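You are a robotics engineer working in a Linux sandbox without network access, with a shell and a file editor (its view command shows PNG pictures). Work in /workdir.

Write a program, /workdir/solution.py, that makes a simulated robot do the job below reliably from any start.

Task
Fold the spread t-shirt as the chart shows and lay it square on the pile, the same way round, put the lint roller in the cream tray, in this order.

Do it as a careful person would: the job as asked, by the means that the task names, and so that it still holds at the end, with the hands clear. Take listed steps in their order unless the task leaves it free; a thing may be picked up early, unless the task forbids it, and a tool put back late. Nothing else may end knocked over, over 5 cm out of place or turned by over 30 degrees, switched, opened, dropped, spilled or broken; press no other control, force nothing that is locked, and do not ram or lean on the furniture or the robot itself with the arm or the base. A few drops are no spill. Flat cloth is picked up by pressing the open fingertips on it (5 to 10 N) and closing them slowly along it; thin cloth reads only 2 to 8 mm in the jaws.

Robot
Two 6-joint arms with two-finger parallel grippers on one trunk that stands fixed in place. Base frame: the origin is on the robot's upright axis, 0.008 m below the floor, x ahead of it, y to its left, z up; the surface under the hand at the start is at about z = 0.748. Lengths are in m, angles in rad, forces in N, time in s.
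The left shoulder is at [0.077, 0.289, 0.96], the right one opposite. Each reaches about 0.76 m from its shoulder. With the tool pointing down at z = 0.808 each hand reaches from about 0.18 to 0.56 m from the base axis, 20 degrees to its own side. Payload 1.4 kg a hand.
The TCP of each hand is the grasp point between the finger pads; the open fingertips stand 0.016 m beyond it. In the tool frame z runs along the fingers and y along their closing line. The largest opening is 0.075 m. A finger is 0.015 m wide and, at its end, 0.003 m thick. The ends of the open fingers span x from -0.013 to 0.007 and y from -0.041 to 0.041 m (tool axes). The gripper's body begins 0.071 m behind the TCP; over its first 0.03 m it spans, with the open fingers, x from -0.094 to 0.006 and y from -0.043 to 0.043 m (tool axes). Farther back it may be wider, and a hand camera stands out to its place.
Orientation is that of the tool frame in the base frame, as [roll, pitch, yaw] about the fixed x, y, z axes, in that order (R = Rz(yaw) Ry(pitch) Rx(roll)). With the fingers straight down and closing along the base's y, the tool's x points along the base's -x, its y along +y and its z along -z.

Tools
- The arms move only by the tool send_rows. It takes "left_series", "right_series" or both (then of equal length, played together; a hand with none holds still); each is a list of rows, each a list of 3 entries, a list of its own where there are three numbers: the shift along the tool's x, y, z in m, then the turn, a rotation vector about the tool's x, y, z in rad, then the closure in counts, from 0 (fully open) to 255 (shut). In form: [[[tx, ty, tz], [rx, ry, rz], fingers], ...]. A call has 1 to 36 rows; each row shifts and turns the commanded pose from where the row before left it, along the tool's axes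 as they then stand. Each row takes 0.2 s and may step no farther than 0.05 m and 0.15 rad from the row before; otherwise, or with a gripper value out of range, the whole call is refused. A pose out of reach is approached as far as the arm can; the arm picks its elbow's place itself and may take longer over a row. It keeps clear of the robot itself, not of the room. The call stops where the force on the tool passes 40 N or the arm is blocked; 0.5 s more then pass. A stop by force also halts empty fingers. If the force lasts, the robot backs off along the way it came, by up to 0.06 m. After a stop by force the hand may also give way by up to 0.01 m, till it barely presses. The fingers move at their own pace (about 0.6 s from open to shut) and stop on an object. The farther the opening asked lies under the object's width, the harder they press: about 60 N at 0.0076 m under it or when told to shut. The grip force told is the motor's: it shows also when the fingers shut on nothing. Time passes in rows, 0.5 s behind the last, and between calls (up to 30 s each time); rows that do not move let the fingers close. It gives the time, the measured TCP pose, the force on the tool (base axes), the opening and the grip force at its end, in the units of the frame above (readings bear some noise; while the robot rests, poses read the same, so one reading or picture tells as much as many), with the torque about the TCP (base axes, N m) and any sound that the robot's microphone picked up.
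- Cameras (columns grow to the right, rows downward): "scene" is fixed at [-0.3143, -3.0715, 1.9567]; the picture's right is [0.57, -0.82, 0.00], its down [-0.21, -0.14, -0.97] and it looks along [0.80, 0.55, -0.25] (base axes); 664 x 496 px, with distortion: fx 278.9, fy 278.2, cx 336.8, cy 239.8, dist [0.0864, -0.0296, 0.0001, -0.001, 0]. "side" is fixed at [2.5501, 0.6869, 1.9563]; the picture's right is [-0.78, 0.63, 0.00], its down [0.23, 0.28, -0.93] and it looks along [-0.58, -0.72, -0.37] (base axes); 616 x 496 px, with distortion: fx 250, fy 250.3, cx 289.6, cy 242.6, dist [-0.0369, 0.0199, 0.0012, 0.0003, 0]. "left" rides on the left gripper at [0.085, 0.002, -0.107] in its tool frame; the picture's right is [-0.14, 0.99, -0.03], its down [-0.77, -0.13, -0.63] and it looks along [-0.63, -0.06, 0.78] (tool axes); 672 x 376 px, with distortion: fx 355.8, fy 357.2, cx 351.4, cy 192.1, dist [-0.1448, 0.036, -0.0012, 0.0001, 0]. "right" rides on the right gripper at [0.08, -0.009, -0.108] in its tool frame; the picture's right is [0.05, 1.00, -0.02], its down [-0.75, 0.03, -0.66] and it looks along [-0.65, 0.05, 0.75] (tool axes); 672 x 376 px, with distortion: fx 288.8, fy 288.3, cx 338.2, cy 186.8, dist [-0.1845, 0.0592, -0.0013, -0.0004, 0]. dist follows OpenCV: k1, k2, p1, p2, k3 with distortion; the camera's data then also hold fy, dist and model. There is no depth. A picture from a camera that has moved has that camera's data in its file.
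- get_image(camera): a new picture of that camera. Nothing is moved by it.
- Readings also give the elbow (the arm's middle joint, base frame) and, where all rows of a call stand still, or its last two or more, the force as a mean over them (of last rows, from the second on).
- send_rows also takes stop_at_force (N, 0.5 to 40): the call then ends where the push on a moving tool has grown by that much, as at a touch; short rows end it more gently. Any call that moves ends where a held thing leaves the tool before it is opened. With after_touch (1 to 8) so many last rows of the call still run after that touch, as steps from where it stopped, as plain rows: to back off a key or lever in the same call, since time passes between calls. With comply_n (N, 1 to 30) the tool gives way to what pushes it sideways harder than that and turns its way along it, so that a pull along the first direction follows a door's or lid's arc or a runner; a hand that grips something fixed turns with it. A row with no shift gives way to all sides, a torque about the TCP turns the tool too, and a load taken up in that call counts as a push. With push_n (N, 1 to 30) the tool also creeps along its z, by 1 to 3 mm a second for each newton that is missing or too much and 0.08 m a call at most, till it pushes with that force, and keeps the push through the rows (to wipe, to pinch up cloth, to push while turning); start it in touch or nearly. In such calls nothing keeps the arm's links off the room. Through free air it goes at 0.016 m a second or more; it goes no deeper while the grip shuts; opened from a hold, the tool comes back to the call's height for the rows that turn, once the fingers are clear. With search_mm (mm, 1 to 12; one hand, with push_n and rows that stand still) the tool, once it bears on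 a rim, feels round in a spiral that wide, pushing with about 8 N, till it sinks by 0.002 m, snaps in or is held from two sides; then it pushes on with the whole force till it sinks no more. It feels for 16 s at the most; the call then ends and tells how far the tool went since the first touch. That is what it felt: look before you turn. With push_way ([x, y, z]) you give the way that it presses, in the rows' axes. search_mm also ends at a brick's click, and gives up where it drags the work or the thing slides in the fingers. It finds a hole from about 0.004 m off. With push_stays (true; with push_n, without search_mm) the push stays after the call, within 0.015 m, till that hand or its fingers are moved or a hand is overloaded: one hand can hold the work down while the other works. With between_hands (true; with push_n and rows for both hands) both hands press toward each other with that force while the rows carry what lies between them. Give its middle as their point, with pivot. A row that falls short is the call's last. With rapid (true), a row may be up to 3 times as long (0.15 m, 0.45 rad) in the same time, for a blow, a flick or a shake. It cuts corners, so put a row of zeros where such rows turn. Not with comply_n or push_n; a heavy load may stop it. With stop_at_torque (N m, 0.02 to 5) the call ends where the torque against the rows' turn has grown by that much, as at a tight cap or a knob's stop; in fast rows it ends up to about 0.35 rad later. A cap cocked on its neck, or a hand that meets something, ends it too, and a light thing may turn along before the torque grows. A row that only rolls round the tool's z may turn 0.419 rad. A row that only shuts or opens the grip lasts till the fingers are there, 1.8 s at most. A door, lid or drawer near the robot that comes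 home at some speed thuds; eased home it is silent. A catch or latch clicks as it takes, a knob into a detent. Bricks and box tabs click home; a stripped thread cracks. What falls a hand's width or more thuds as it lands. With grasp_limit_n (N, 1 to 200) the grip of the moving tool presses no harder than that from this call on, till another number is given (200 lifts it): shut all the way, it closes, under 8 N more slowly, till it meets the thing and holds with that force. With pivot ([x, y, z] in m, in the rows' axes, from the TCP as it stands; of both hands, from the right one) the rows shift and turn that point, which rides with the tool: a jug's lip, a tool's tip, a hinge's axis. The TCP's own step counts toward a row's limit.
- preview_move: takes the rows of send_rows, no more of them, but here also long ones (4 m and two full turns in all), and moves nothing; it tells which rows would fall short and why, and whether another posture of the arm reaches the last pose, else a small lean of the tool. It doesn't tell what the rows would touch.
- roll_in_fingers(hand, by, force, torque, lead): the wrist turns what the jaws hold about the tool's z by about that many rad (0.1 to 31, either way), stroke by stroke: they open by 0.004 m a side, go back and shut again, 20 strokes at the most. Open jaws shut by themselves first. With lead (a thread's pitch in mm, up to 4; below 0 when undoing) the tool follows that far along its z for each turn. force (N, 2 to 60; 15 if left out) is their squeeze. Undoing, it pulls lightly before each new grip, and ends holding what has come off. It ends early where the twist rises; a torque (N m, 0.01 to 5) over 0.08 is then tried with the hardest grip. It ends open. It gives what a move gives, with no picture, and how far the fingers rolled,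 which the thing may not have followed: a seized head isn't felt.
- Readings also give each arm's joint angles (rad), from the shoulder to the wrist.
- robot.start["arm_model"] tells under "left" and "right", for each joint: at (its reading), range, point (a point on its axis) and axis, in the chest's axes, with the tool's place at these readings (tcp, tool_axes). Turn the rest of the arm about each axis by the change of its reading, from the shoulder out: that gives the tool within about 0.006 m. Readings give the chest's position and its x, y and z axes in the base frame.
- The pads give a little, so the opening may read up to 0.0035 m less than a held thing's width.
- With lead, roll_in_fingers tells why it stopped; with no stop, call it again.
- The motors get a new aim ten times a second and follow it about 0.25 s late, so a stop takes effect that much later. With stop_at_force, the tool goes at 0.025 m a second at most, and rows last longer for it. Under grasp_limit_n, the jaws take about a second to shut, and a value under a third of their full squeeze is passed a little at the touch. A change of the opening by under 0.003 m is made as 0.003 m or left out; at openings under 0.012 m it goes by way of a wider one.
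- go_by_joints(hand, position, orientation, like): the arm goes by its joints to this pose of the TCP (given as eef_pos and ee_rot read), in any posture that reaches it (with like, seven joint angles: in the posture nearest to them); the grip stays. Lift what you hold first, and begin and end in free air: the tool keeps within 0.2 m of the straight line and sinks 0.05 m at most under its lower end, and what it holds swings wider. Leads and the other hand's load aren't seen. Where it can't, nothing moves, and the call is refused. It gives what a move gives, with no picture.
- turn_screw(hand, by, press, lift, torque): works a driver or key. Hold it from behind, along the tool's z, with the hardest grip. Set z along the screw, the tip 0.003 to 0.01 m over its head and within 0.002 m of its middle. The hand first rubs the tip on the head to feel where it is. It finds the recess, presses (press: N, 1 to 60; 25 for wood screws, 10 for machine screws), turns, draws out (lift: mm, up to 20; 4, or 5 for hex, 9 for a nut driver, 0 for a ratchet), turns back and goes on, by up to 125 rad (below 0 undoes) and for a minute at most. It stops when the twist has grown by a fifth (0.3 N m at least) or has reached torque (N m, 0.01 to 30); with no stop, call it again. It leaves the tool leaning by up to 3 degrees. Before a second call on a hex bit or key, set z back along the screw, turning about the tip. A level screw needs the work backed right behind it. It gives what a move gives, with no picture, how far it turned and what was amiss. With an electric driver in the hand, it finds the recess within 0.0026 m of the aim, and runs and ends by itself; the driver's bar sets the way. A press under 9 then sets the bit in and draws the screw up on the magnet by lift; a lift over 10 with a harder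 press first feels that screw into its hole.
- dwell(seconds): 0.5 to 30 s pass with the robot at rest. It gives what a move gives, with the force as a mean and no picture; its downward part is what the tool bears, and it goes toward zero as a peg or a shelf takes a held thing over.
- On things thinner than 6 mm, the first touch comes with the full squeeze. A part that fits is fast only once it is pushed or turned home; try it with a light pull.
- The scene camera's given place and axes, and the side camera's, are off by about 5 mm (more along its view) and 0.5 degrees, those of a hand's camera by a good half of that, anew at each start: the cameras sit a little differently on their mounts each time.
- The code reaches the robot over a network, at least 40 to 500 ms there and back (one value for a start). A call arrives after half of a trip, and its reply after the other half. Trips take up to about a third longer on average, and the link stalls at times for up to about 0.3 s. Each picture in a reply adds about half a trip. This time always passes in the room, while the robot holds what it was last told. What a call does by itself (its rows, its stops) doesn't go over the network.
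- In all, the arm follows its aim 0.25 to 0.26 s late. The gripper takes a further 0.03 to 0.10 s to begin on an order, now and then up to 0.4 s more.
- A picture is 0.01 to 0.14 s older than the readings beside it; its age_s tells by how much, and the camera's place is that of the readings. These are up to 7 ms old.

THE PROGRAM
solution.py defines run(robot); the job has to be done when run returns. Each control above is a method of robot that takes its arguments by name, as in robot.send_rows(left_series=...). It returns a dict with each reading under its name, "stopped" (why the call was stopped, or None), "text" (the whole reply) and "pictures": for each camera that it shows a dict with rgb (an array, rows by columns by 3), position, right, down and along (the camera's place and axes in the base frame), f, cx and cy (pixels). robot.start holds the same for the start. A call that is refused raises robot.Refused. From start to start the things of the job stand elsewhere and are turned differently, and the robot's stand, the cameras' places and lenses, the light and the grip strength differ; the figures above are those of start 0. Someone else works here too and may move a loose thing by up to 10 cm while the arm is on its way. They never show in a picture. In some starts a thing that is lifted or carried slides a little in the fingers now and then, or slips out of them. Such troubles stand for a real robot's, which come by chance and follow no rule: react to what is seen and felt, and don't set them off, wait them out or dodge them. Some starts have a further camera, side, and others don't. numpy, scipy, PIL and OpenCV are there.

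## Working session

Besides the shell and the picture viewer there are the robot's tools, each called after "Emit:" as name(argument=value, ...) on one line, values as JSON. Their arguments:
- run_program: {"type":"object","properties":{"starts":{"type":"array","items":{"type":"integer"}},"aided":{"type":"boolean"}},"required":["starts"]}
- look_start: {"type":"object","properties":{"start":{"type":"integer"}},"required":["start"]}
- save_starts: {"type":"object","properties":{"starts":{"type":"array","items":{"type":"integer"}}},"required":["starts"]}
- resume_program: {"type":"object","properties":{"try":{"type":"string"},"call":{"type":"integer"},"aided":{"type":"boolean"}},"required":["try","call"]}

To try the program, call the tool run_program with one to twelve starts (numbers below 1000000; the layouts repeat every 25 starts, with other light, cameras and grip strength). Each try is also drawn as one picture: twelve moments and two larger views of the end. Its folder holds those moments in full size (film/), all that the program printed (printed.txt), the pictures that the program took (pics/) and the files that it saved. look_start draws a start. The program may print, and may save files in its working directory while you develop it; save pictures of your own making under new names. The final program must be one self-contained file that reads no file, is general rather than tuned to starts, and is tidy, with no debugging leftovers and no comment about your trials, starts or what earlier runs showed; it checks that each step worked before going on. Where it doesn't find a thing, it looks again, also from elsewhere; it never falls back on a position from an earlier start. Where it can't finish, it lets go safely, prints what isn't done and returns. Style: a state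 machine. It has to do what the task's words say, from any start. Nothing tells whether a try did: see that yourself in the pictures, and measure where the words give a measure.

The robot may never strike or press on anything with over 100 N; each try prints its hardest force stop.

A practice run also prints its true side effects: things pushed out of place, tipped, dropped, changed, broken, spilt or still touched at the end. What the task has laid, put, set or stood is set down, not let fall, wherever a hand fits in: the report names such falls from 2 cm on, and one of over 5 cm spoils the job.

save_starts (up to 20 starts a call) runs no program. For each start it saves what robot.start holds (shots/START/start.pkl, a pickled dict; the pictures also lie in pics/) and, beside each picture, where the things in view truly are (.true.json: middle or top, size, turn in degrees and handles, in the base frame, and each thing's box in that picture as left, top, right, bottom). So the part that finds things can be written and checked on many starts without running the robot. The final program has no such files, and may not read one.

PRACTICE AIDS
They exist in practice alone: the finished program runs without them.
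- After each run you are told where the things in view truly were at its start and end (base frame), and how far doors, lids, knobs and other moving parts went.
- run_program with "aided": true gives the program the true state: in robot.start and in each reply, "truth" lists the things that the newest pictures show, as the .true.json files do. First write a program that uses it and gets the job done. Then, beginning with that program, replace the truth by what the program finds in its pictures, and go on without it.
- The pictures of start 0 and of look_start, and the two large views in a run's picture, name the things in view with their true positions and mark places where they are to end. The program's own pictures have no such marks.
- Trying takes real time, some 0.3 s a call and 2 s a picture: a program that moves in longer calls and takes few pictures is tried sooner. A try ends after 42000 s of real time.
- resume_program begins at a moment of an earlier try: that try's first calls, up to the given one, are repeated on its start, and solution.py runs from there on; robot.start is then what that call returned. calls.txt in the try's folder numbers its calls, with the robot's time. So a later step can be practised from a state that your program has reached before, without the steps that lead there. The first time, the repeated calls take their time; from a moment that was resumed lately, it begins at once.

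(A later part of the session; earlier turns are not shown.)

```bash
cd /workdir && ls . src dev runs && wc -l src/*.py dev/harness.py && cat src/a_base.py src/b_arm.py
```

```text
.:
__pycache__
dev
old
pics
runs
shots
solution.py
src
start0
summ.py

dev:
all.sh
ba.py
ba2.py
build.sh
cam.py
e1.py
e10.py
e11.py
e12.py
e13.py
e14.py
e2.py
e3.py
e4.py
e4b.py
e5.py
e6.py
e7.py
e8.py
e9.py
ed.py
fake.py
harness.py
kin.py
lib.py
mont.py
sfm.py
show.sh
sim.py
t1.py
t10.py
t11.py
t12.py
t13.py
t14.py
t2.py
t3.py
t4.py
t5.py
t6.py
t7.py
t8.py
t9.py

runs:
003_start1
004_start1
004_start5
004_start9
005_start1
005_start5
006_start1
007_start1
008_start1
009_start1
010_start1
011_start1
012_start1
013_start1
013_start10
013_start12
013_start5
013_start7
013_start9
014_start12
014_start5
014_start7
014_start9
015_start10
015_start12
015_start15
015_start5
015_start7
015_start9
016_start5
017_start12
017_start15
017_start5
017_start7
018_start10
019_start10
020_start10
021_start10
022_start10
023_start10

src:
a_base.py
b_arm.py
c_view.py
d_top.py
e_rig.py
f_grip.py
g_job.py
  138 src/a_base.py
  140 src/b_arm.py
  214 src/c_view.py
  185 src/d_top.py
  170 src/e_rig.py
   70 src/f_grip.py
  197 src/g_job.py
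   97 dev/harness.py
 1211 total
import itertools

import cv2
import numpy as np
from scipy import ndimage
from scipy.linalg import block_diag
from scipy.optimize import least_squares, lsq_linear
from scipy.spatial import cKDTree
from scipy.spatial.transform import Rotation

HANDS = ("left", "right")
SIDE = {"left": 1.0, "right": -1.0}
OTHER = {"left": "right", "right": "left"}
UP = np.array([0.0, 0.0, 1.0])
TOOL_DOWN = np.diag([-1.0, 1.0, -1.0])
TIP = 0.016         # the fingertips' distance beyond the TCP
WIDEST = 0.075      # the largest opening
ROW_TIME = 0.2
CLOTH_GRIP = 80.0
QUARTER = np.pi / 2


class Trouble(Exception):
    """A step that cannot be completed."""


class Unreachable(Trouble):
    """A move that the arms can't make; nothing has moved."""


class Slip(Trouble):
    """What a hand held has left its fingers."""


def first_that_works(attempt, options):
    """The result of the first option that is within the arms' reach."""
    problem = Unreachable("there is no way to get there")
    for option in options:
        try:
            return attempt(option)
        except Unreachable as error:
            problem = error
    raise problem


# ---------------------------------------------------------------- geometry

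def unit(v):
    v = np.asarray(v, float)
    return v / max(np.linalg.norm(v), 1e-12)


def norm(v):
    return float(np.linalg.norm(v))


def rot(v):
    """The rotation matrix of a rotation vector."""
    x, y, z = v
    angle = (x * x + y * y + z * z) ** 0.5
    if angle < 1e-12:
        return np.eye(3)
    k = np.array([[0, -z, y], [z, 0, -x], [-y, x, 0]]) / angle
    return np.eye(3) + np.sin(angle) * k + (1 - np.cos(angle)) * k @ k


def rotvec(R):
    return Rotation.from_matrix(R).as_rotvec()


def blend(R0, R1, share):
    return R0 @ rot(share * rotvec(R0.T @ R1))


def skew(v):
    """Cross-product matrices of one or many vectors."""
    return np.cross(np.eye(3), np.asarray(v)[..., None, :])


def way(angle):
    """The level unit vector (x, y) at a heading."""
    return np.array([np.cos(angle), np.sin(angle)])


def heading_of(v):
    return float(np.arctan2(v[1], v[0]))


def left_of(v):
    return np.array([-v[1], v[0]])


def wrap(angle):
    return (angle + np.pi) % (2 * np.pi) - np.pi


def at_height(xy, z):
    return np.array([xy[0], xy[1], z], float)


def reflected(point, a, b):
    """A point's mirror image in the line through a and b."""
    normal = left_of(unit(b - a))
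    return point[:2] - 2 * normal * (normal @ (point[:2] - a))


def ease(share):
    share = np.clip(share, 0.0, 1.0)
    return share * share * (3 - 2 * share)


def tool_axes(heading, lean=(0.0, 0.0)):
    """Fingers down and camera facing a heading, then the fingers swung toward `lean` by its length."""
    return rot([lean[1], -lean[0], 0.0]) @ rot([0.0, 0.0, heading]) @ TOOL_DOWN


class Frame:
    """A place and heading on the table."""

    def __init__(self, origin, heading):
        self.origin, self.heading = np.array(origin[:2], float), float(heading)
        self.ahead = way(heading)
        self.left = left_of(self.ahead)

    def at(self, ahead, left=0.0):
        return self.origin + np.multiply.outer(ahead, self.ahead) + np.multiply.outer(left, self.left)

    def of(self, points):
        return (np.asarray(points)[..., :2] - self.origin) @ np.c_[self.ahead, self.left]

    def moved(self, ahead, left=0.0, turn=0.0):
        return Frame(self.at(ahead, left), self.heading + turn)

    def toward(self, goal, share):
        return Frame(self.origin + share * (goal.origin - self.origin),
                     self.heading + share * (goal.heading - self.heading))


# ---------------------------------------------------------------- arms

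class Arm:
    """One arm's chain, and how its true pose differs from what the motors read.

    `errors` holds six joint offsets, the turn and shift of the arm's foot, and the turn and
    shift of the hand camera on its bracket. They are found from the arm's own pictures.
    """
    JOINTS = [0, 1, 3, 4, 5, 6]
    LEAST_BEND = 0.6    # of the elbow
    SPREAD = np.r_[0.005, 0.01, 0.012, 0.07, 0.03, 0.02, [0.003] * 3, [0.004] * 3, [0.003] * 6]
    SAG = np.array([0.0, 0.9, 0.8, 5.1, 3.6, 0.0]) * 1e-3      # rad per N m of the arm's weight
    PLAY = np.array([0.0, 0.0, 0.0, 2.6, 2.6, 2.0]) * 1e-3     # rad, taken up by that weight
    STIFFNESS = np.array([80.0, 80.0, 80.0, 10.0, 10.0, 10.0])  # N m per rad

    def __init__(self, start, hand):
        model = start["arm_model"][hand]
        chest, origin = np.array(start["chest axes"]).T, np.array(start["chest position"])
        self.hand = hand
        self.home = np.array(model["at"])[self.JOINTS]
        self.low, self.high = np.array(model["range"])[self.JOINTS].T
        self.low, self.high = self.low + 0.06, self.high - 0.06
        self.low[2] = max(self.low[2], self.LEAST_BEND)
        self.points = np.array(model["point"])[self.JOINTS] @ chest.T + origin
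        self.axes = np.array([unit(a) for a in np.array(model["axis"])[self.JOINTS] @ chest.T])
        self.home_tcp = chest @ np.array(model["tcp"]) + origin
        self.home_axes = Rotation.from_matrix(chest @ np.array(model["tool_axes"]).T).as_matrix()
        self.foot = self.points[0, :2]
        self.set_errors(np.zeros(len(self.SPREAD)))
        self.read(start)
        self.halt()
        self.gap = WIDEST

    def read(self, reply):
        hand = self.hand
        self.reading = (np.array(reply[hand + "_eef_pos"]),
                        Rotation.from_euler("xyz", reply[hand + "_ee_rot"]).as_matrix())
        self.joints = np.array(reply[hand + "_joint angles"])[self.JOINTS]
        self.opening = reply[hand + "_opening"]
        self.force = np.array(reply[hand + "_contact_force"])

    def halt(self):
        """After a stop, the aim is where the arm has got to."""
        self.aim, self.aim_joints = self.reading, self.joints

    def set_errors(self, errors):
        self.errors = errors
        self.home_drift = self.chain(self.home + errors[:6])[0] - self.home_tcp

    def chain(self, q):
        """The TCP, the tool's axes, and each joint's point and axis."""
        R, t = np.eye(3), np.zeros(3)
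        points, axes = [], []
        for point, axis, angle in zip(self.points, self.axes, q - self.home):
            points.append(R @ point + t)
            axes.append(R @ axis)
            turn = rot(axis * angle)
            t = t + R @ (point - turn @ point)
            R = R @ turn
        return R @ self.home_tcp + t, R @ self.home_axes, np.array(points), np.array(axes)

    def true_chain(self, q):
        """Like chain, for where the arm truly is when its motors read q."""
        p, R, points, axes = self.chain(q)
        centres = np.array([points[0], points[1:3].mean(0), points[2:4].mean(0), points[4], points[5],
                            p + R @ [-0.035, 0.0, -0.09]])
        weights = 9.8 * np.array([0.0, 1.2, 1.0, 0.45, 0.4, 0.6])[:, None]
        levers = np.cumsum((weights * centres)[::-1], 0)[::-1] - np.cumsum(weights[::-1], 0)[::-1] * points
        load = axes[:, 1] * levers[:, 0] - axes[:, 0] * levers[:, 1]
        p, R, points, axes = self.chain(q + self.errors[:6] + self.SAG * load + self.PLAY * np.tanh(load / 0.1))
        turn = rot(self.errors[6:9])
        shift = self.home_tcp - turn @ self.home_tcp + self.errors[9:12] - self.home_drift
        return turn @ p + shift, turn @ R, points @ turn.T + shift, axes @ turn.T

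    def tip_pose(self, q):
        """The true point between the fingertips, and the tool's true axes."""
        p, R = self.true_chain(q)[:2]
        return p + TIP * R[:, 2], R

    def pressing(self, q, force):
        """The motor aims at which the soft arm, held at q, bears down with that force."""
        p, R, points, axes = self.true_chain(q)
        return q - force * np.cross(axes, p + TIP * R[:, 2] - points)[:, 2] / self.STIFFNESS

    def camera_pose(self, q, mount):
        p, R = self.true_chain(q)[:2]
        return p + R @ (mount[0] + self.errors[15:18]), R @ mount[1] @ rot(self.errors[12:15])


class Body:
    """An arm with its hand and camera at some motor angles, as balls."""
    # The hand's parts as capsules in the tool's axes: motor, jaw guide, camera and fingers.
    HAND = np.concatenate([np.linspace(a, b, 6) for a, b in [
        ((-0.044, 0, -0.19), (-0.044, 0, -0.1)), ((-0.044, -0.02, -0.085), (-0.044, 0.02, -0.085)),
        ((0, 0, -0.1), (0.095, 0, -0.12)), ((-0.02, 0, -0.05), (0, 0, 0))]])
    RADII = np.repeat([0.05, 0.06, 0.05, 0.04, 0.048, 0.027, 0.025], 6)
    MOVED_BY = np.arange(6) < np.repeat([2, 3, 4, 6, 6, 6, 6], 6)[:, None]
    BEYOND_ELBOW, BULK, GUARDED = np.r_[6:42], np.r_[6:36], np.r_[6:30, 36:42]
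    # The trunk's plate, mast and arm mounts, as boxes with rounded skins: corner, corner, skin.
    TRUNK = (np.array([(-0.2, -0.41, 0.865), (-0.04, 0, 0.9), (0.06, 0.3, 0.9), (0.06, -0.3, 0.9)]),
             np.array([(0.158, 0.41, 0.897), (-0.04, 0, 1.3), (0.06, 0.3, 0.96), (0.06, -0.3, 0.96)]),
             np.array([0.006, 0.05, 0.05, 0.05]))

    def __init__(self, arm, q):
        self.arm, self.q = arm, q
        self.p, self.R, self.points, self.axes = chain = arm.true_chain(q)
        self.balls = self.centres(*chain[:3])

    def centres(self, p, R, points):
        return np.r_[np.linspace(points[1:4], points[2:5], 6, axis=1).reshape(-1, 3), p + self.HAND @ R.T]

    def slopes(self, balls, directions):
        """How fast each joint moves these balls in these directions."""
        speeds = np.cross(self.axes, self.balls[balls, None] - self.points)
        return np.einsum("njk,nk->nj", speeds, directions) * self.MOVED_BY[balls]

    def overlaps(self, centres, balls, low, high, skin):
        """Which of the balls reach into which boxes, how deep, and the way out."""
        away = centres[balls, None] - np.clip(centres[balls, None], low, high)
        distance = np.linalg.norm(away, axis=2) + 1e-9
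        depth = self.RADII[balls, None] + skin - distance
        i, j = np.nonzero(depth > 0)
        return balls[i], j, depth[i, j], away[i, j] / distance[i, j, None]

    def hindrances(self, table):
        """Slopes and depths of overlaps with table and trunk, also as the robot's own guard reckons them."""
        as_read = self.centres(*self.arm.chain(self.q)[:3])
        for case in ((self.balls, self.BEYOND_ELBOW, *self.TRUNK), (as_read, self.GUARDED, *self.TRUNK),
                     (self.balls, self.BULK, (-1, -1, 0), (1, 1, table), 0.0)):
            balls, _, depths, directions = self.overlaps(*case)
            if len(balls):
                yield self.slopes(balls, directions), depths

    def wishes(self, pose, point):
        """Slopes and misses: a point of the tool is to be in place, and its axes as near to the pose's as may be."""
        at = self.p + self.R @ point
        yield np.cross(self.axes, at - self.points).T, pose.tip - at
        yield 0.02 * self.axes.T, 0.02 * rotvec(pose.R @ self.R.T)
        yield 0.2 * pose.level * np.cross(self.axes, self.R[:, 1])[:, 2:].T, -0.2 * pose.level * self.R[2:, 1]
```

```bash
cd /workdir && cat src/c_view.py src/d_top.py
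```

```text
# ---------------------------------------------------------------- pictures

class View:
    """A hand camera's picture with the camera's true pose (columns of R: right, down, along)."""

    def __init__(self, picture, arm, other):
        self.rgb = np.ascontiguousarray(picture["rgb"], dtype=np.uint8)
        self.K = np.array([[picture["f"], 0, picture["cx"]],
                           [0, picture.get("fy", picture["f"]), picture["cy"]], [0, 0, 1.0]])
        self.dist = np.array(picture.get("dist", np.zeros(5)), float)
        self.arm, self.joints, self.opening = arm, arm.joints, arm.opening
        self.other, self.other_joints = other, other.joints
        p, R = arm.chain(arm.joints)[:2]
        axes = Rotation.from_matrix(np.array([picture[k] for k in ("right", "down", "along")]).T)
        self.mount = (R.T @ (np.array(picture["position"]) - p), R.T @ axes.as_matrix())
        self.paints = {}
        self.place()

    def painted(self, paint):
        """The picture as marked by a function that picks pixels."""
        if paint.__name__ not in self.paints:
            self.paints[paint.__name__] = paint(self)
        return self.paints[paint.__name__].astype(np.float32)

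    def place(self):
        """Set the pose from the arm's errors, and mark the pixels that the robot doesn't hide."""
        self.p, self.R = self.arm.camera_pose(self.joints, self.mount)
        p, R = self.arm.true_chain(self.joints)[:2]
        hidden = np.zeros(self.rgb.shape[:2], np.uint8)
        half = self.opening / 2
        finger = [(-0.007, 0.003, 0.004, 0.018), (-0.024, 0.004, 0.012, -0.01), (-0.07, 0.006, 0.034, -0.062),
                  (-0.07, 0.006, 0.034, -0.085)]
        solids = [[(x, side * y, z) for x0, x1, thick, z in finger for x in (x0, x1) for y in (half, half + thick)]
                  for side in (-1, 1)]
        solids.append([(x, y, z) for x in (-0.094, 0.008) for y in np.linspace(-0.058, 0.058, 5)
                       for z in (-0.068, -0.11)])
        for solid in solids:
            pixels = self.project(p + np.array(solid) @ R.T)[0]
            cv2.fillConvexPoly(hidden, cv2.convexHull(pixels.astype(np.int32)), 1)
        hidden = cv2.dilate(hidden, cv2.getStructuringElement(cv2.MORPH_ELLIPSE, (25, 25)))
        centres = Body(self.other, self.other_joints).balls
        depths = (centres - self.p) @ self.R[:, 2]
        for centre, pixel, depth, radius in zip(centres, self.project(centres)[0], depths, Body.RADII):
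            if depth > 0.45 * norm(centre - self.p):
                size = 1.15 * self.K[0, 0] * (radius + 0.012) / depth
                cv2.circle(hidden, (int(pixel[0]), int(pixel[1])), int(size), 1, -1)
        self.clear = hidden == 0

    def normal(self, pixels):
        """Pixels as undistorted coordinates at unit depth."""
        pixels = np.asarray(pixels, float).reshape(-1, 1, 2)
        rounds = (cv2.TERM_CRITERIA_COUNT, 30, 0)
        return cv2.undistortPointsIter(pixels, self.K, self.dist, None, None, rounds).reshape(-1, 2)

    def on_level(self, pixels, z):
        """Where the pixels' rays meet the level plane at z."""
        n = self.normal(pixels)
        rays = np.c_[n, np.ones(len(n))] @ self.R.T
        return self.p + rays * ((z - self.p[2]) / np.minimum(rays[:, 2], -1e-3))[:, None]

    def project(self, points):
        """The pixels of points, and which of them lie in the picture."""
        c = (np.asarray(points, float).reshape(-1, 3) - self.p) @ self.R
        depth = np.maximum(c[:, 2], 1e-3)
        x, y = np.clip(c[:, 0] / depth, -3, 3), np.clip(c[:, 1] / depth, -3, 3)
        k1, k2, p1, p2, k3 = self.dist
        r = np.minimum(x * x + y * y, 3.0)
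        gain = 1 + r * (k1 + r * (k2 + r * k3))
        u = self.K[0, 0] * (x * gain + 2 * p1 * x * y + p2 * (r + 2 * x * x)) + self.K[0, 2]
        v = self.K[1, 1] * (y * gain + p1 * (r + 2 * y * y) + 2 * p2 * x * y) + self.K[1, 2]
        rows, columns = self.rgb.shape[:2]
        inside = (c[:, 2] > 0.02) & (r < 3.0) & (u >= 1) & (v >= 1) & (u <= columns - 2) & (v <= rows - 2)
        return np.c_[u, v], inside

    def sample(self, image, points):
        """An image's values at a grid of points, and which of the points are in plain sight."""
        pixels, inside = self.project(points)
        pixels = pixels.reshape(points.shape[:2] + (2,)).astype(np.float32)
        clear = cv2.remap(self.clear.astype(np.uint8), pixels, None, cv2.INTER_NEAREST) > 0
        return cv2.remap(image, pixels, None, cv2.INTER_LINEAR), clear & inside.reshape(clear.shape)


def feature_tracks(views):
    """Features seen in several pictures, as arrays: picture, feature, undistorted place."""
    sift = cv2.SIFT_create(1500, contrastThreshold=0.015, enable_precise_upscale=True)
    places, looks = [], []
    for view in views:
        keys, look = sift.detectAndCompute(cv2.cvtColor(view.rgb, cv2.COLOR_RGB2GRAY), view.clear.astype(np.uint8))
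        enough = len(keys) > 20
        places.append(view.normal([k.pt for k in keys]) if enough else None)
        looks.append(np.sqrt(look / look.sum(1, keepdims=True)) if enough else None)
    parent = {}

    def root(item):
        while parent.setdefault(item, item) != item:
            item = parent[item]
        return item

    usable = [i for i, look in enumerate(looks) if look is not None]
    for i, j in [(i, j) for i in usable for j in usable if j < i]:
        alike = looks[i] @ looks[j].T
        best, top = alike.argmax(1), np.partition(alike, -2, axis=1)[:, -2:]
        mine = np.nonzero((1 - top[:, 1] < 0.62 * (1 - top[:, 0]))
                          & (alike.argmax(0)[best] == np.arange(len(best))))[0]
        if len(mine) < 12:
            continue
        fits = cv2.findEssentialMat(places[i][mine], places[j][best[mine]], np.eye(3), cv2.RANSAC, 0.999, 0.003)[1]
        if fits is not None and fits.sum() >= 12:
            for k in mine[fits[:, 0] > 0]:
                parent[root((i, k))] = root((j, best[k]))
    groups = {}
    for item in list(parent):
        groups.setdefault(root(item), []).append(item)
    tracks = [g for g in groups.values() if len({i for i, _ in g}) == len(g)]
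    if len(tracks) < 100:
        raise Trouble("the pictures show too little to tell where the hands truly are")
    return (np.array([i for g in tracks for i, _ in g]), np.array([n for n, g in enumerate(tracks) for _ in g]),
            np.array([places[i][k] for g in tracks for i, k in g]))


def calibrate(arms, views):
    """Fit both arms' errors to their pictures (a bundle adjustment); return the well-seen points."""
    shot, feature, seen = feature_tracks(views)
    count, per_arm, gain = feature.max() + 1, len(Arm.SPREAD), 660.0
    slack = np.array([0.001, 0.001, 0.002, 0.0009, 0.0009, 0.0007])
    unknown = np.zeros(2 * per_arm + 6 * len(views))

    def poses(values):
        for hand, errors in zip(HANDS, values[:2 * per_arm].reshape(2, -1)):
            arms[hand].set_errors(errors * Arm.SPREAD)
        own = values[2 * per_arm:].reshape(-1, 6) * slack
        p, R = map(np.array, zip(*[v.arm.camera_pose(v.joints, v.mount) for v in views]))
        return p + own[:, 3:], Rotation.from_rotvec(own[:, :3]).as_matrix() @ R

    def pose_slopes(values):
        p0, R0 = poses(values)
        columns = []
        for step in 0.01 * np.eye(len(values))[:2 * per_arm]:
            p, R = poses(values + step)
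            columns.append(np.c_[rotvec(R @ R0.transpose(0, 2, 1)), p - p0].ravel() / 0.01)
        return np.c_[np.array(columns).T, np.diag(np.tile(slack, len(views)))]

    def summed(index, size, terms):
        total = np.zeros((size,) + terms.shape[1:])
        np.add.at(total, index, terms)
        return total

    # A feature is a direction from its first camera and an inverse distance along it.
    p, R = poses(unknown)
    first = np.unique(feature, return_index=True)[1]
    origin = p[shot[first]]
    ray = np.einsum("nij,nj->ni", R[shot[first]], np.c_[seen[first], np.ones(count)])
    ray /= np.linalg.norm(ray, axis=1, keepdims=True)
    nearness = np.clip(-ray[:, 2] / 0.33, 0.5, 5)
    for turn in range(30):
        if turn % 6 == 0:
            slopes = pose_slopes(unknown)
        p, R = poses(unknown)
        baseline = origin[feature] - p[shot]
        toward = ray[feature] + nearness[feature, None] * baseline
        c = np.einsum("nji,nj->ni", R[shot], toward)
        depth = np.maximum(c[:, 2:], 0.05)
        miss = (c[:, :2] / depth - seen) * gain
        size, allowed = np.linalg.norm(miss, axis=1), max(1.5, 60 * 0.7 ** turn)
        weight = 1.5 / allowed / np.sqrt(1 + (size / allowed) ** 2)
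        by_c = np.concatenate([np.eye(2) / depth[:, :, None], -(c[:, :2] / depth ** 2)[:, :, None]], 2)
        by_toward = by_c @ R[shot].transpose(0, 2, 1) * (gain * weight)[:, None, None]
        miss = (miss * weight[:, None])[:, :, None]
        across = np.cross(ray, [0.1, 0.3, 0.9])
        across /= np.linalg.norm(across, axis=1, keepdims=True)
        upward = np.cross(ray, across)
        by_point = by_toward @ np.stack([across[feature], upward[feature], baseline], 2)
        by_pose = np.concatenate([by_toward @ skew(toward), -by_toward * nearness[feature, None, None]], 2)
        point_t, pose_t = by_point.transpose(0, 2, 1), by_pose.transpose(0, 2, 1)
        inverse = np.linalg.inv(summed(feature, count, point_t @ by_point) + 0.2 / allowed ** 2 * np.eye(3))
        point_pull = summed(feature, count, point_t @ miss).ravel()
        link = np.zeros((len(views), 6, count, 3))
        link[shot, :, feature, :] = pose_t @ by_point
        eased = np.einsum("anj,njk->ank", link.reshape(-1, count, 3), inverse).reshape(-1, 3 * count)
        link = link.reshape(-1, 3 * count)
        stiff = block_diag(*summed(shot, len(views), pose_t @ by_pose)) - eased @ link.T
        pull = summed(shot, len(views), pose_t @ miss).ravel() - eased @ point_pull
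        step = -np.linalg.solve(slopes.T @ stiff @ slopes + np.eye(len(unknown)), slopes.T @ pull + unknown)
        unknown = unknown + step
        move = -np.einsum("nij,nj->ni", inverse, (point_pull + link.T @ (slopes @ step)).reshape(-1, 3))
        ray = ray + across * move[:, :1] + upward * move[:, 1:2]
        ray /= np.linalg.norm(ray, axis=1, keepdims=True)
        nearness = np.clip(nearness + move[:, 2], 0.0, 10.0)
    if np.mean(size < 3) < 0.6:
        raise Trouble("the hand cameras' pictures don't agree with each other")
    for view, position, axes in zip(views, *poses(unknown)):
        view.place()
        view.p, view.R = position, axes
    distance = 1 / np.maximum(nearness, 0.01)
    good = (summed(feature, count, 1.0 * (size > 3)) == 0) & (np.sqrt(inverse[:, 2, 2]) * distance ** 2 < 0.004)
    return (origin + ray * distance[:, None])[good]


def level(arms, views, points, flat):
    """Tip the arms' common frame until the `flat` points lie level; return all points and that level."""
    centre = np.median(flat, 0)
    d = flat - centre
    slope_x, slope_y, rise = least_squares(lambda k: np.r_[d[:, :2] @ k[:2] + k[2] - d[:, 2], 0.1 * k[:2]],
                                           np.zeros(3), loss="cauchy", f_scale=0.0015).x
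    turn = rot([-slope_y, slope_x, 0.0])
    for arm in arms.values():
        errors, anchor = arm.errors.copy(), arm.home_tcp - arm.home_drift - centre
        errors[6:9], errors[9:12] = rotvec(turn @ rot(errors[6:9])), turn @ (anchor + errors[9:12]) - anchor
        arm.set_errors(errors)
    for view in views:
        view.p, view.R = turn @ (view.p - centre) + centre, turn @ view.R
    return (points - centre) @ turn.T + centre, centre[2] + rise


# ---------------------------------------------------------------- finding cloth

def teal(view):
    """The pixels that show the shirts' cloth."""
    red, green, blue = cv2.split(cv2.GaussianBlur(view.rgb.astype(np.float32), (0, 0), 0.8))
    return (green - red > 0.1 * (green + red) + 3) & (blue - red > 0.03 * (blue + red))


def cloth(view):
    """The pixels of the shirts with their prints."""
    plain = teal(view) & view.clear
    return ndimage.binary_fill_holes(cv2.morphologyEx(plain.astype(np.uint8), cv2.MORPH_CLOSE, disc(4)))


def folded(view):
    """The pixels of folded shirts, whose print may run over their edge."""
    plain = cv2.morphologyEx(view.painted(cloth).astype(np.uint8), cv2.MORPH_OPEN, disc(1))
    for contour in cv2.findContours(plain, cv2.RETR_EXTERNAL, cv2.CHAIN_APPROX_SIMPLE)[0]:
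        cv2.fillConvexPoly(plain, cv2.convexHull(contour), 1)
    return plain


def motif(view):
    """The pixels of the orange glass that is printed on the shirts' chest."""
    red, green, blue = cv2.split(view.rgb.astype(np.float32))
    return (view.painted(folded) > 0) & (red > 1.2 * green) & (red > 1.6 * blue)


def disc(radius):
    return cv2.getStructuringElement(cv2.MORPH_ELLIPSE, (2 * radius + 1, 2 * radius + 1))


# Half a t-shirt from hem corner to neck: distance from the hem and from the middle.
HEM_CORNER, ARMPIT, CUFF_END, SLEEVE_TIP, SHOULDER, NECK = PATTERN = np.array(
    [(0.0, 0.1665), (0.252, 0.1665), (0.248, 0.204), (0.336, 0.256), (0.402, 0.138), (0.437, 0.057)])


def mirrored(half):
    """A counter-clockwise outline from its left half."""
    half = np.array(half)
    return np.r_[half * (1, -1), half[::-1]]


def shirt_outline(scale=1.0):
    """A flat t-shirt, in the frame of its hem's middle."""
    return scale * mirrored([*PATTERN, NECK - (0.008, 0.027)])


def half_folded_outline(at_hem, at_collar):
    """The shirt with its left side folded in at these distances from its middle."""
    ahead, left = shirt_outline().T
    return np.c_[ahead, np.minimum(left, at_hem + (at_collar - at_hem) * ahead / NECK[0])]


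def strip_outline(at_hem, at_collar, length):
    """The shirt with both sides folded in to these widths."""
    return mirrored([(0.0, at_hem / 2), (length - 0.018, at_collar / 2), (length, 0.055), (length - 0.008, 0.03)])


def packet_outline(length, width):
    """A folded shirt, about its middle."""
    return mirrored([(0.0, width / 2 - 0.025), (0.015, width / 2 - 0.004), (length - 0.022, width / 2),
                     (length, 0.05)]) - (length / 2, 0)


class TopView:
    """Where pictures show something on one level around a point, as seen from above.

    `share` is the part of the pictures that has to agree; a high one cuts a thick thing's sides away.
    """
    STEP = 0.002

    def __init__(self, views, centre, reach, paint=cloth, share=0.5):
        size = (int(2 * reach / self.STEP) + 1,) * 2
        self.corner = np.asarray(centre[:2]) - reach
        self.grid = self.corner + self.STEP * np.indices(size).transpose(1, 2, 0)
        points = np.dstack([self.grid, np.full(size, centre[2])])
        votes, weights = np.zeros(size), np.zeros(size)
        for view in views:
            values, visible = view.sample(view.painted(paint), points)
            weight = visible * ((view.p[2] - centre[2]) / np.linalg.norm(points - view.p, axis=2)) ** 5
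            votes += weight * values
            weights += weight
        self.seen = weights > 0.004
        self.votes = votes / np.maximum(weights, 1e-9)
        self.value = np.clip(0.5 + (self.votes - share) / (2 * min(share, 1 - share)), 0, 1)
        self.mask = self.seen & (self.value > 0.5)

    def patches(self):
        """The points of each separate patch, the largest first."""
        labels, count = ndimage.label(self.mask)
        return sorted((self.grid[labels == k + 1] for k in range(count)), key=len, reverse=True)

    def read(self, image, points):
        cells = np.moveaxis((np.asarray(points) - self.corner) / self.STEP, -1, 0)
        return ndimage.map_coordinates(image.astype(np.float32), cells, order=1)

    def edges(self, points, normals, reach):
        """How far along each outward normal the nearest edge lies; nan where there is none."""
        steps = np.arange(-reach, reach + 1e-9, 0.001)
        rays = points[:, None] + steps[:, None] * normals[:, None]
        inside, seen = self.read(self.value, rays) > 0.5, self.read(self.seen, rays) > 0.999
        crossing = inside[:, :-1] & ~inside[:, 1:] & seen[:, :-1] & seen[:, 1:]
        nearest = np.where(crossing, np.abs(steps[:-1]), np.inf).argmin(1)
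        return np.where(crossing.any(1), steps[nearest] + 0.0005, np.nan)

    def edge_near(self, point, normal, reach=0.025):
        """A point moved along a normal onto the edge that is seen there."""
        points = point + np.linspace(-0.012, 0.012, 7)[:, None] * left_of(normal)
        offsets = self.edges(points, np.tile(normal, (7, 1)), reach)
        return point + normal * (np.nanmedian(offsets) if np.isfinite(offsets).sum() > 2 else 0.0)

    def search(self, outline, headings):
        """The frame in which an outline covers most of what is seen, with nothing around it."""
        picture = np.where(self.seen, 2.0 * self.mask - 1, 0)[::3, ::3].astype(np.float32)
        grid, cell = self.grid[::3, ::3], 3 * self.STEP
        half = int(np.linalg.norm(outline, axis=1).max() / cell) + 6
        found = []
        for heading in headings:
            inside = np.zeros((2 * half + 1, 2 * half + 1), np.uint8)
            corners = np.rint(Frame((0, 0), heading).at(*outline.T) / cell).astype(np.int32) + half
            cv2.fillPoly(inside, [corners[:, ::-1].copy()], 1)
            score = cv2.filter2D(picture, -1, 2.0 * inside - cv2.dilate(inside, disc(4)), borderType=cv2.BORDER_CONSTANT)
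            best = np.unravel_index(score.argmax(), score.shape)
            found.append((score[best], Frame(grid[best], heading)))
        return max(found, key=lambda f: f[0])[1]

    def fit(self, shape, sizes, frame, part=lambda ahead, left: True):
        """Draw a shape onto the edges near it. Gives its frame and sizes, and the share of it that fits."""
        corners = shape(*sizes)
        lengths = np.linalg.norm(np.roll(corners, -1, 0) - corners, axis=1)
        spots = np.interp(np.arange(0.003, lengths.sum(), 0.006), np.r_[0, lengths.cumsum()], np.arange(len(corners) + 1))
        side, along = spots.astype(int), spots[:, None] % 1

        def rim(values):
            corners = Frame(values[:2], values[2]).at(*shape(*values[3:]).T)
            run = (np.roll(corners, -1, 0) - corners)[side]
            return corners[side] + along * run, run[:, ::-1] * (1, -1) / np.linalg.norm(run, axis=1, keepdims=True)

        values = first = np.r_[frame.origin, frame.heading, sizes]
        wanted = part(*frame.of(rim(values)[0]).T) & np.ones(len(side), bool)
        for reach in (0.035, 0.025, 0.018, 0.012):
            points, normals = rim(values)
            offsets = self.edges(points, normals, reach)
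            met = np.isfinite(offsets) & wanted
            goals = points + offsets[:, None] * normals
            values = least_squares(lambda v: np.r_[((rim(v)[0] - goals) * normals).sum(1)[met], 0.05 * (v - first)],
                                   values, loss="soft_l1", f_scale=0.003).x
        visible = wanted & (self.read(self.seen, points) > 0.999)
        return Frame(values[:2], values[2]), values[3:], met.sum() / max(visible.sum(), 0.6 * wanted.sum())

    def find(self, shape, sizes, heading, spread):
        """Like fit, for a shape that lies anywhere in view at about that heading."""
        return self.fit(shape, sizes, self.search(shape(*sizes), heading + np.arange(-spread, spread + 0.01, 0.08)))


class Packet:
    """A folded shirt: its middle and the way its collar points, its size, and the height of its top."""

    def __init__(self, frame, sizes, top):
        self.frame, (self.length, self.width), self.top = frame, sizes, top


def find_motif(views, near, low, high):
    """The print on the packet near a point, at the height where the pictures agree on it best."""
    tops = {z: TopView(views, at_height(near, z), 0.11, motif) for z in np.arange(low, high, 0.004)}
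    z = max(tops, key=lambda z: (tops[z].votes ** 3).sum() / (tops[z].votes.sum() + 1))
    patches = tops[z].patches()
    if not patches or len(patches[0]) < 150:
        raise Trouble("no print shows on top of the pile")
    return at_height(patches[0].mean(0), z)


def find_pile(views, table, near, reach):
    """The top shirt of the pile, which is the only cloth that stands high above the table."""
    high = TopView(views, at_height(near, table + 0.05), reach, folded, 0.8)
    middle = high.search(0.11 * np.array([way(a) for a in np.arange(0, 6.2, 0.4)]), [0.0]).origin
    mark = find_motif(views, middle, table + 0.03, table + 0.12)
    top = TopView(views, at_height(middle, mark[2] - 0.01), 0.2, folded, 0.8)
    frame, sizes, share = top.find(packet_outline, (0.235, 0.19), heading_of(middle - mark[:2]), 0.56)
    if share < 0.7:
        raise Trouble("the pile's outline isn't clear")
    return Packet(frame, sizes, mark[2])
```

```bash
cd /workdir && cat src/e_rig.py src/f_grip.py
```

```text
# ---------------------------------------------------------------- moving

class Pose:
    """The fingertips' place, the hand's heading and lean, the opening, and the force to bear down with.

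    Heading and lean give way where the arm needs it; with `level`, only so that both fingertips stay level.
    """

    def __init__(self, tip, heading, lean=(0.0, 0.0), gap=0.0, press=0.0, level=0.0):
        self.tip, self.heading, self.lean = np.array(tip, float), heading, np.array(lean, float)
        self.gap, self.press, self.level = gap, press, level

    @classmethod
    def of(cls, tip, R, gap):
        lean = np.arccos(np.clip(-R[2, 2], -1, 1)) * unit(R[:2, 2])
        roll = tool_axes(0.0, lean).T @ R
        return cls(tip, np.arctan2(roll[0, 1], roll[0, 0]), lean, gap)

    @property
    def R(self):
        return tool_axes(self.heading, self.lean)

    def but(self, shift=(0.0, 0.0, 0.0), **changes):
        return Pose(**{**vars(self), "tip": self.tip + shift, **changes})

    def above(self, z):
        return self.but(max(z - self.tip[2], 0.0) * UP, press=0.0, level=0.0)

    def toward(self, goal, share):
        return Pose(**{name: value + share * (getattr(goal, name) - value) for name, value in vars(self).items()})

    def riding(self, frame, moved):
        """This pose carried along as a frame moves."""
        turn = Frame((0, 0), moved.heading - frame.heading)
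        return self.but(tip=at_height(moved.at(*frame.of(self.tip)), self.tip[2]),
                        heading=self.heading + turn.heading, lean=turn.at(*self.lean))


def viewpoint(tip, heading, lean=(0, 0), side=1.0):
    """An open hand's pose from degrees; side -1 mirrors it."""
    return Pose(np.multiply(tip, (1, side, 1)), side * np.radians(heading), np.radians(lean) * (1, side), WIDEST)


FREE_AIR = 0.125    # the fingertips' least height over the table on their way
ARM_GAP = 0.028
READY = {hand: viewpoint((0.3, 0.32, 0.98), 0, side=side) for hand, side in SIDE.items()}


class Rig:
    """Both arms, driven by true fingertip poses."""

    def __init__(self, robot):
        self.robot = robot
        self.arms = {hand: Arm(robot.start, hand) for hand in HANDS}
        self.table = 0.0
        self.take_goals()

    def take_goals(self):
        """Take the present aims as the poses from which the next move starts."""
        self.goal = {hand: Pose.of(*arm.tip_pose(arm.aim_joints), arm.gap) for hand, arm in self.arms.items()}

    def tip(self, hand):
        arm = self.arms[hand]
        return arm.tip_pose(arm.joints)[0]

    def lag(self, hand):
        """How far the fingertips rest short of their aim, on the level."""
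        arm = self.arms[hand]
        return at_height(np.clip(arm.tip_pose(arm.aim_joints)[0] - self.tip(hand), -0.01, 0.01), 0.0)

    def look(self, poses):
        """A picture from each of these hands' poses."""
        self.travel(poses, rest=2)
        return [View(self.robot.get_image(camera=hand)["pictures"][hand], self.arms[hand], self.arms[OTHER[hand]])
                for hand in poses]

    def move(self, routes, **pace):
        self.send(self.plan(routes, **pace))

    def travel(self, poses, speed=0.25, rest=0):
        """Go through free air, by the first way on which the arms keep clear."""
        rise = {hand: self.goal[hand].above(self.table + FREE_AIR) for hand in poses}
        over = {hand: pose.above(self.table + FREE_AIR) for hand, pose in poses.items()}
        aside = {hand: READY[hand].but(gap=pose.gap) for hand, pose in poses.items()}
        detours = [[]] + [[{**rise, hand: over[hand]}] for hand in poses] + [[aside]]
        detours += [[aside, {**aside, hand: over[hand]}] for hand in poses]
        self.send(first_that_works(
            lambda detour: self.plan({hand: [stage[hand] for stage in [rise, *detour, over, poses]] for hand in poses},
                                     speed=speed, spin=1.2, rest=rest, tolerance=0.02), detours))

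    def plan(self, routes, speed=0.15, spin=0.6, jaws=0.12, rest=0, tolerance=0.006):
        """Poses and motor angles, row by row, through each hand's list of poses with the hands in step."""
        routes = {hand: [route] if isinstance(route, Pose) else route for hand, route in routes.items()}
        steps = [{hand: self.goal[hand] for hand in routes}]
        for k in range(max(map(len, routes.values()))):
            legs = {hand: (steps[-1][hand], route[min(k, len(route) - 1)]) for hand, route in routes.items()}
            seconds = max(max(norm(b.tip - a.tip) / speed, abs(b.gap - a.gap) / jaws, abs(b.press - a.press) / 15,
                              norm([b.heading - a.heading, *(b.lean - a.lean)]) / spin) for a, b in legs.values())
            count = int(np.ceil(seconds / ROW_TIME - 1e-3))
            steps += [{hand: a.toward(b, (i + 1) / count) for hand, (a, b) in legs.items()} for i in range(count)]
        joints, plan = {hand: arm.aim_joints for hand, arm in self.arms.items()}, []
        for step in steps[1:]:
            joints = self.solve(step, joints, tolerance)
            plan.append({hand: (pose, joints[hand]) for hand, pose in step.items()})
        return plan + plan[-1:] * rest

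    def solve(self, poses, joints, tolerance=0.006, point=(0.0, 0.0, TIP)):
        """Motor angles near these for the poses, with the arms clear of the trunk, the table and each other."""
        bodies = {hand: Body(self.arms[hand], q) for hand, q in joints.items()}
        low, high = np.hstack([(self.arms[hand].low, self.arms[hand].high) for hand in poses])
        q, pace, last = np.hstack([joints[hand] for hand in poses]), 1.0, 0.0
        for _ in range(60):
            terms = [({hand: slopes}, misses) for hand, pose in poses.items()
                     for slopes, misses in [*bodies[hand].wishes(pose, point), *bodies[hand].hindrances(self.table)]]
            if len(bodies) == 2:
                left, right = bodies["left"], bodies["right"]
                i, j, depths, apart = left.overlaps(left.balls, Body.BEYOND_ELBOW, right.balls, right.balls,
                                                    Body.RADII + ARM_GAP)
                terms.append(({"left": left.slopes(i, apart), "right": right.slopes(j, -apart)}, depths))
            J = np.block([[slopes.get(hand, np.zeros((len(misses), 6))) for hand in poses] for slopes, misses in terms])
            miss = np.hstack([misses for _, misses in terms])
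            step = lsq_linear(100 * np.r_[J, 0.005 * np.eye(len(q))], 100 * np.r_[miss, np.zeros(len(q))],
                              (np.maximum(low - q, -0.2), np.minimum(high - q, 0.2)), method="bvls").x
            pace = 0.6 * pace if np.sum(step * last) < 0 else min(1.0, 1.1 * pace)
            last = pace * step
            if np.abs(last).max() < 5e-4:
                break
            q = q + last
            bodies.update({hand: Body(self.arms[hand], part) for hand, part in zip(poses, q.reshape(-1, 6))})
        short = max(norm(poses[hand].tip - bodies[hand].p - bodies[hand].R @ point) for hand in poses)
        if short > tolerance or np.abs(miss).max() > 0.035:
            raise Unreachable(f"the arms can't get to {[np.round(pose.tip, 2).tolist() for pose in poses.values()]}")
        return {hand: body.q for hand, body in bodies.items()}

    def send(self, plan):
        """Play a plan; a step that is too long for one row is split."""
        rows = []
        for step in plan:
            legs = {}
            for hand, (pose, joints) in step.items():
                arm = self.arms[hand]
                (p0, R0), arm.aim = arm.aim, arm.chain(arm.pressing(joints, pose.press))[:2]
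                arm.aim_joints, arm.gap, self.goal[hand] = joints, pose.gap, pose
                closure = int(round(255 * np.clip(1 - pose.gap / WIDEST, 0, 1)))
                legs[hand] = (R0, arm.aim[0] - p0, rotvec(R0.T @ arm.aim[1]), closure)
            parts = 1 + int(max(max(norm(shift) / 0.049, norm(turn) / 0.148) for _, shift, turn, _ in legs.values()))
            rows += [{hand: [np.round((R0 @ rot(turn * i / parts)).T @ shift / parts, 7).tolist(),
                             np.round(turn / parts, 7).tolist(), closure]
                      for hand, (R0, shift, turn, closure) in legs.items()} for i in range(parts)]
        for k in range(0, len(rows), 36):
            self.call(rows[k:k + 36])

    def shut(self, hands, force):
        """Close the jaws slowly till they hold with that force."""
        for hand in hands:
            self.arms[hand].gap, self.goal[hand] = 0.0, self.goal[hand].but(gap=0.0)
        self.call([{hand: [[0, 0, 0], [0, 0, 0], 255] for hand in hands}], grasp_limit_n=force)

    def call(self, rows, **options):
        reply = self.robot.send_rows(**{hand + "_series": [row[hand] for row in rows] for hand in rows[0]}, **options)
        for arm in self.arms.values():
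            arm.read(reply)
        why = reply["stopped"] or next((line for line in reply["text"].splitlines() if "out of reach" in line), None)
        if why:
            for hand in rows[0]:
                self.arms[hand].halt()
            self.take_goals()
            raise (Slip if "left the tool" in why else Trouble)(why)


# ---------------------------------------------------------------- handling cloth

IN_SIGHT = (-0.1, 0.0, 0.235)   # the middle of what a hand's camera sees past the fingers, in the tool's axes


def looking_at(rig, hand, target, heading):
    """A pose from which the hand's camera sees a point from as steeply above as the arm allows."""
    arm = rig.arms[hand]
    start = np.array([heading_of(target[:2] - arm.foot) * np.sign(arm.axes[0, 2]), 0.5, 1.5, 1.0, QUARTER, 0.0])
    joints = rig.solve({hand: Pose(target, heading, -0.2 * way(heading))}, {hand: start}, 0.02, IN_SIGHT)
    return Pose.of(*arm.tip_pose(joints[hand]), WIDEST)


def set_down(rig, poses, others=None):
    """Bring open fingertips over their places; give the poses that make up for where the soft arms rest."""
    rig.travel({**(others or {}), **{hand: pose.but(0.04 * UP) for hand, pose in poses.items()}}, rest=1)
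    return {hand: pose.but(rig.lag(hand)) for hand, pose in poses.items()}


def bear_down(rig, poses, force):
    rig.move({hand: [pose, pose.but(press=force)] for hand, pose in poses.items()}, speed=0.05, tolerance=0.01)


def pinch(rig, poses, force=9.0):
    """Gather the cloth between the open fingertips."""
    bear_down(rig, poses, force)
    rig.shut(poses, CLOTH_GRIP)
    check_hold(rig, poses)


def take_edge(rig, poses, inward, others=None):
    """Scoop an edge up against the finger that stands on it at each pose's tip. Gives where it is held."""
    to_finger = {}
    for hand, pose in poses.items():
        closing = left_of(way(pose.heading))
        to_finger[hand] = at_height(closing * np.sign(closing @ inward[hand]), 0) * pose.gap / 2
    bear_down(rig, set_down(rig, {hand: pose.but(-to_finger[hand]) for hand, pose in poses.items()}, others), 9.0)
    rig.move({hand: rig.goal[hand].but(0.4 * to_finger[hand], gap=0.7 * pose.gap) for hand, pose in poses.items()},
             jaws=0.05, tolerance=0.01)
    rig.shut(poses, CLOTH_GRIP)
    check_hold(rig, poses)
    return {hand: pose.but(tip=at_height(rig.tip(hand), pose.tip[2]), gap=0.0) for hand, pose in poses.items()}


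def check_hold(rig, hands):
    for hand in hands:
        if rig.arms[hand].opening < 0.001:
            raise Slip(f"the {hand} hand has no hold of the cloth")


def let_go(rig, hands, gap):
    """Open the jaws and draw the fingers back along themselves."""
    opened = {hand: rig.goal[hand].but(gap=gap, press=0.0) for hand in hands}
    rig.move(opened, tolerance=0.03)
    back = {hand: pose.but(-0.035 * pose.R[:, 2]) for hand, pose in opened.items()}
    rig.move({hand: [pose, pose.but(0.03 * UP)] for hand, pose in back.items()}, speed=0.1, tolerance=0.03)


def turning_over(held, end, rise):
    """Poses that swing a held edge over to its end pose like a page."""
    return [held.toward(end, share).but(tip=held.toward(end, (1 - np.cos(np.pi * share)) / 2).tip
                                        + (rise * np.sin(np.pi * share) + 0.008 * (1 - share)) * UP)
            for share in np.linspace(0, 1, 11)]


def by_hand(stages):
    """Each hand's route from a list of poses for both."""
    return {hand: [stage[hand] for stage in stages] for hand in stages[0]}
```

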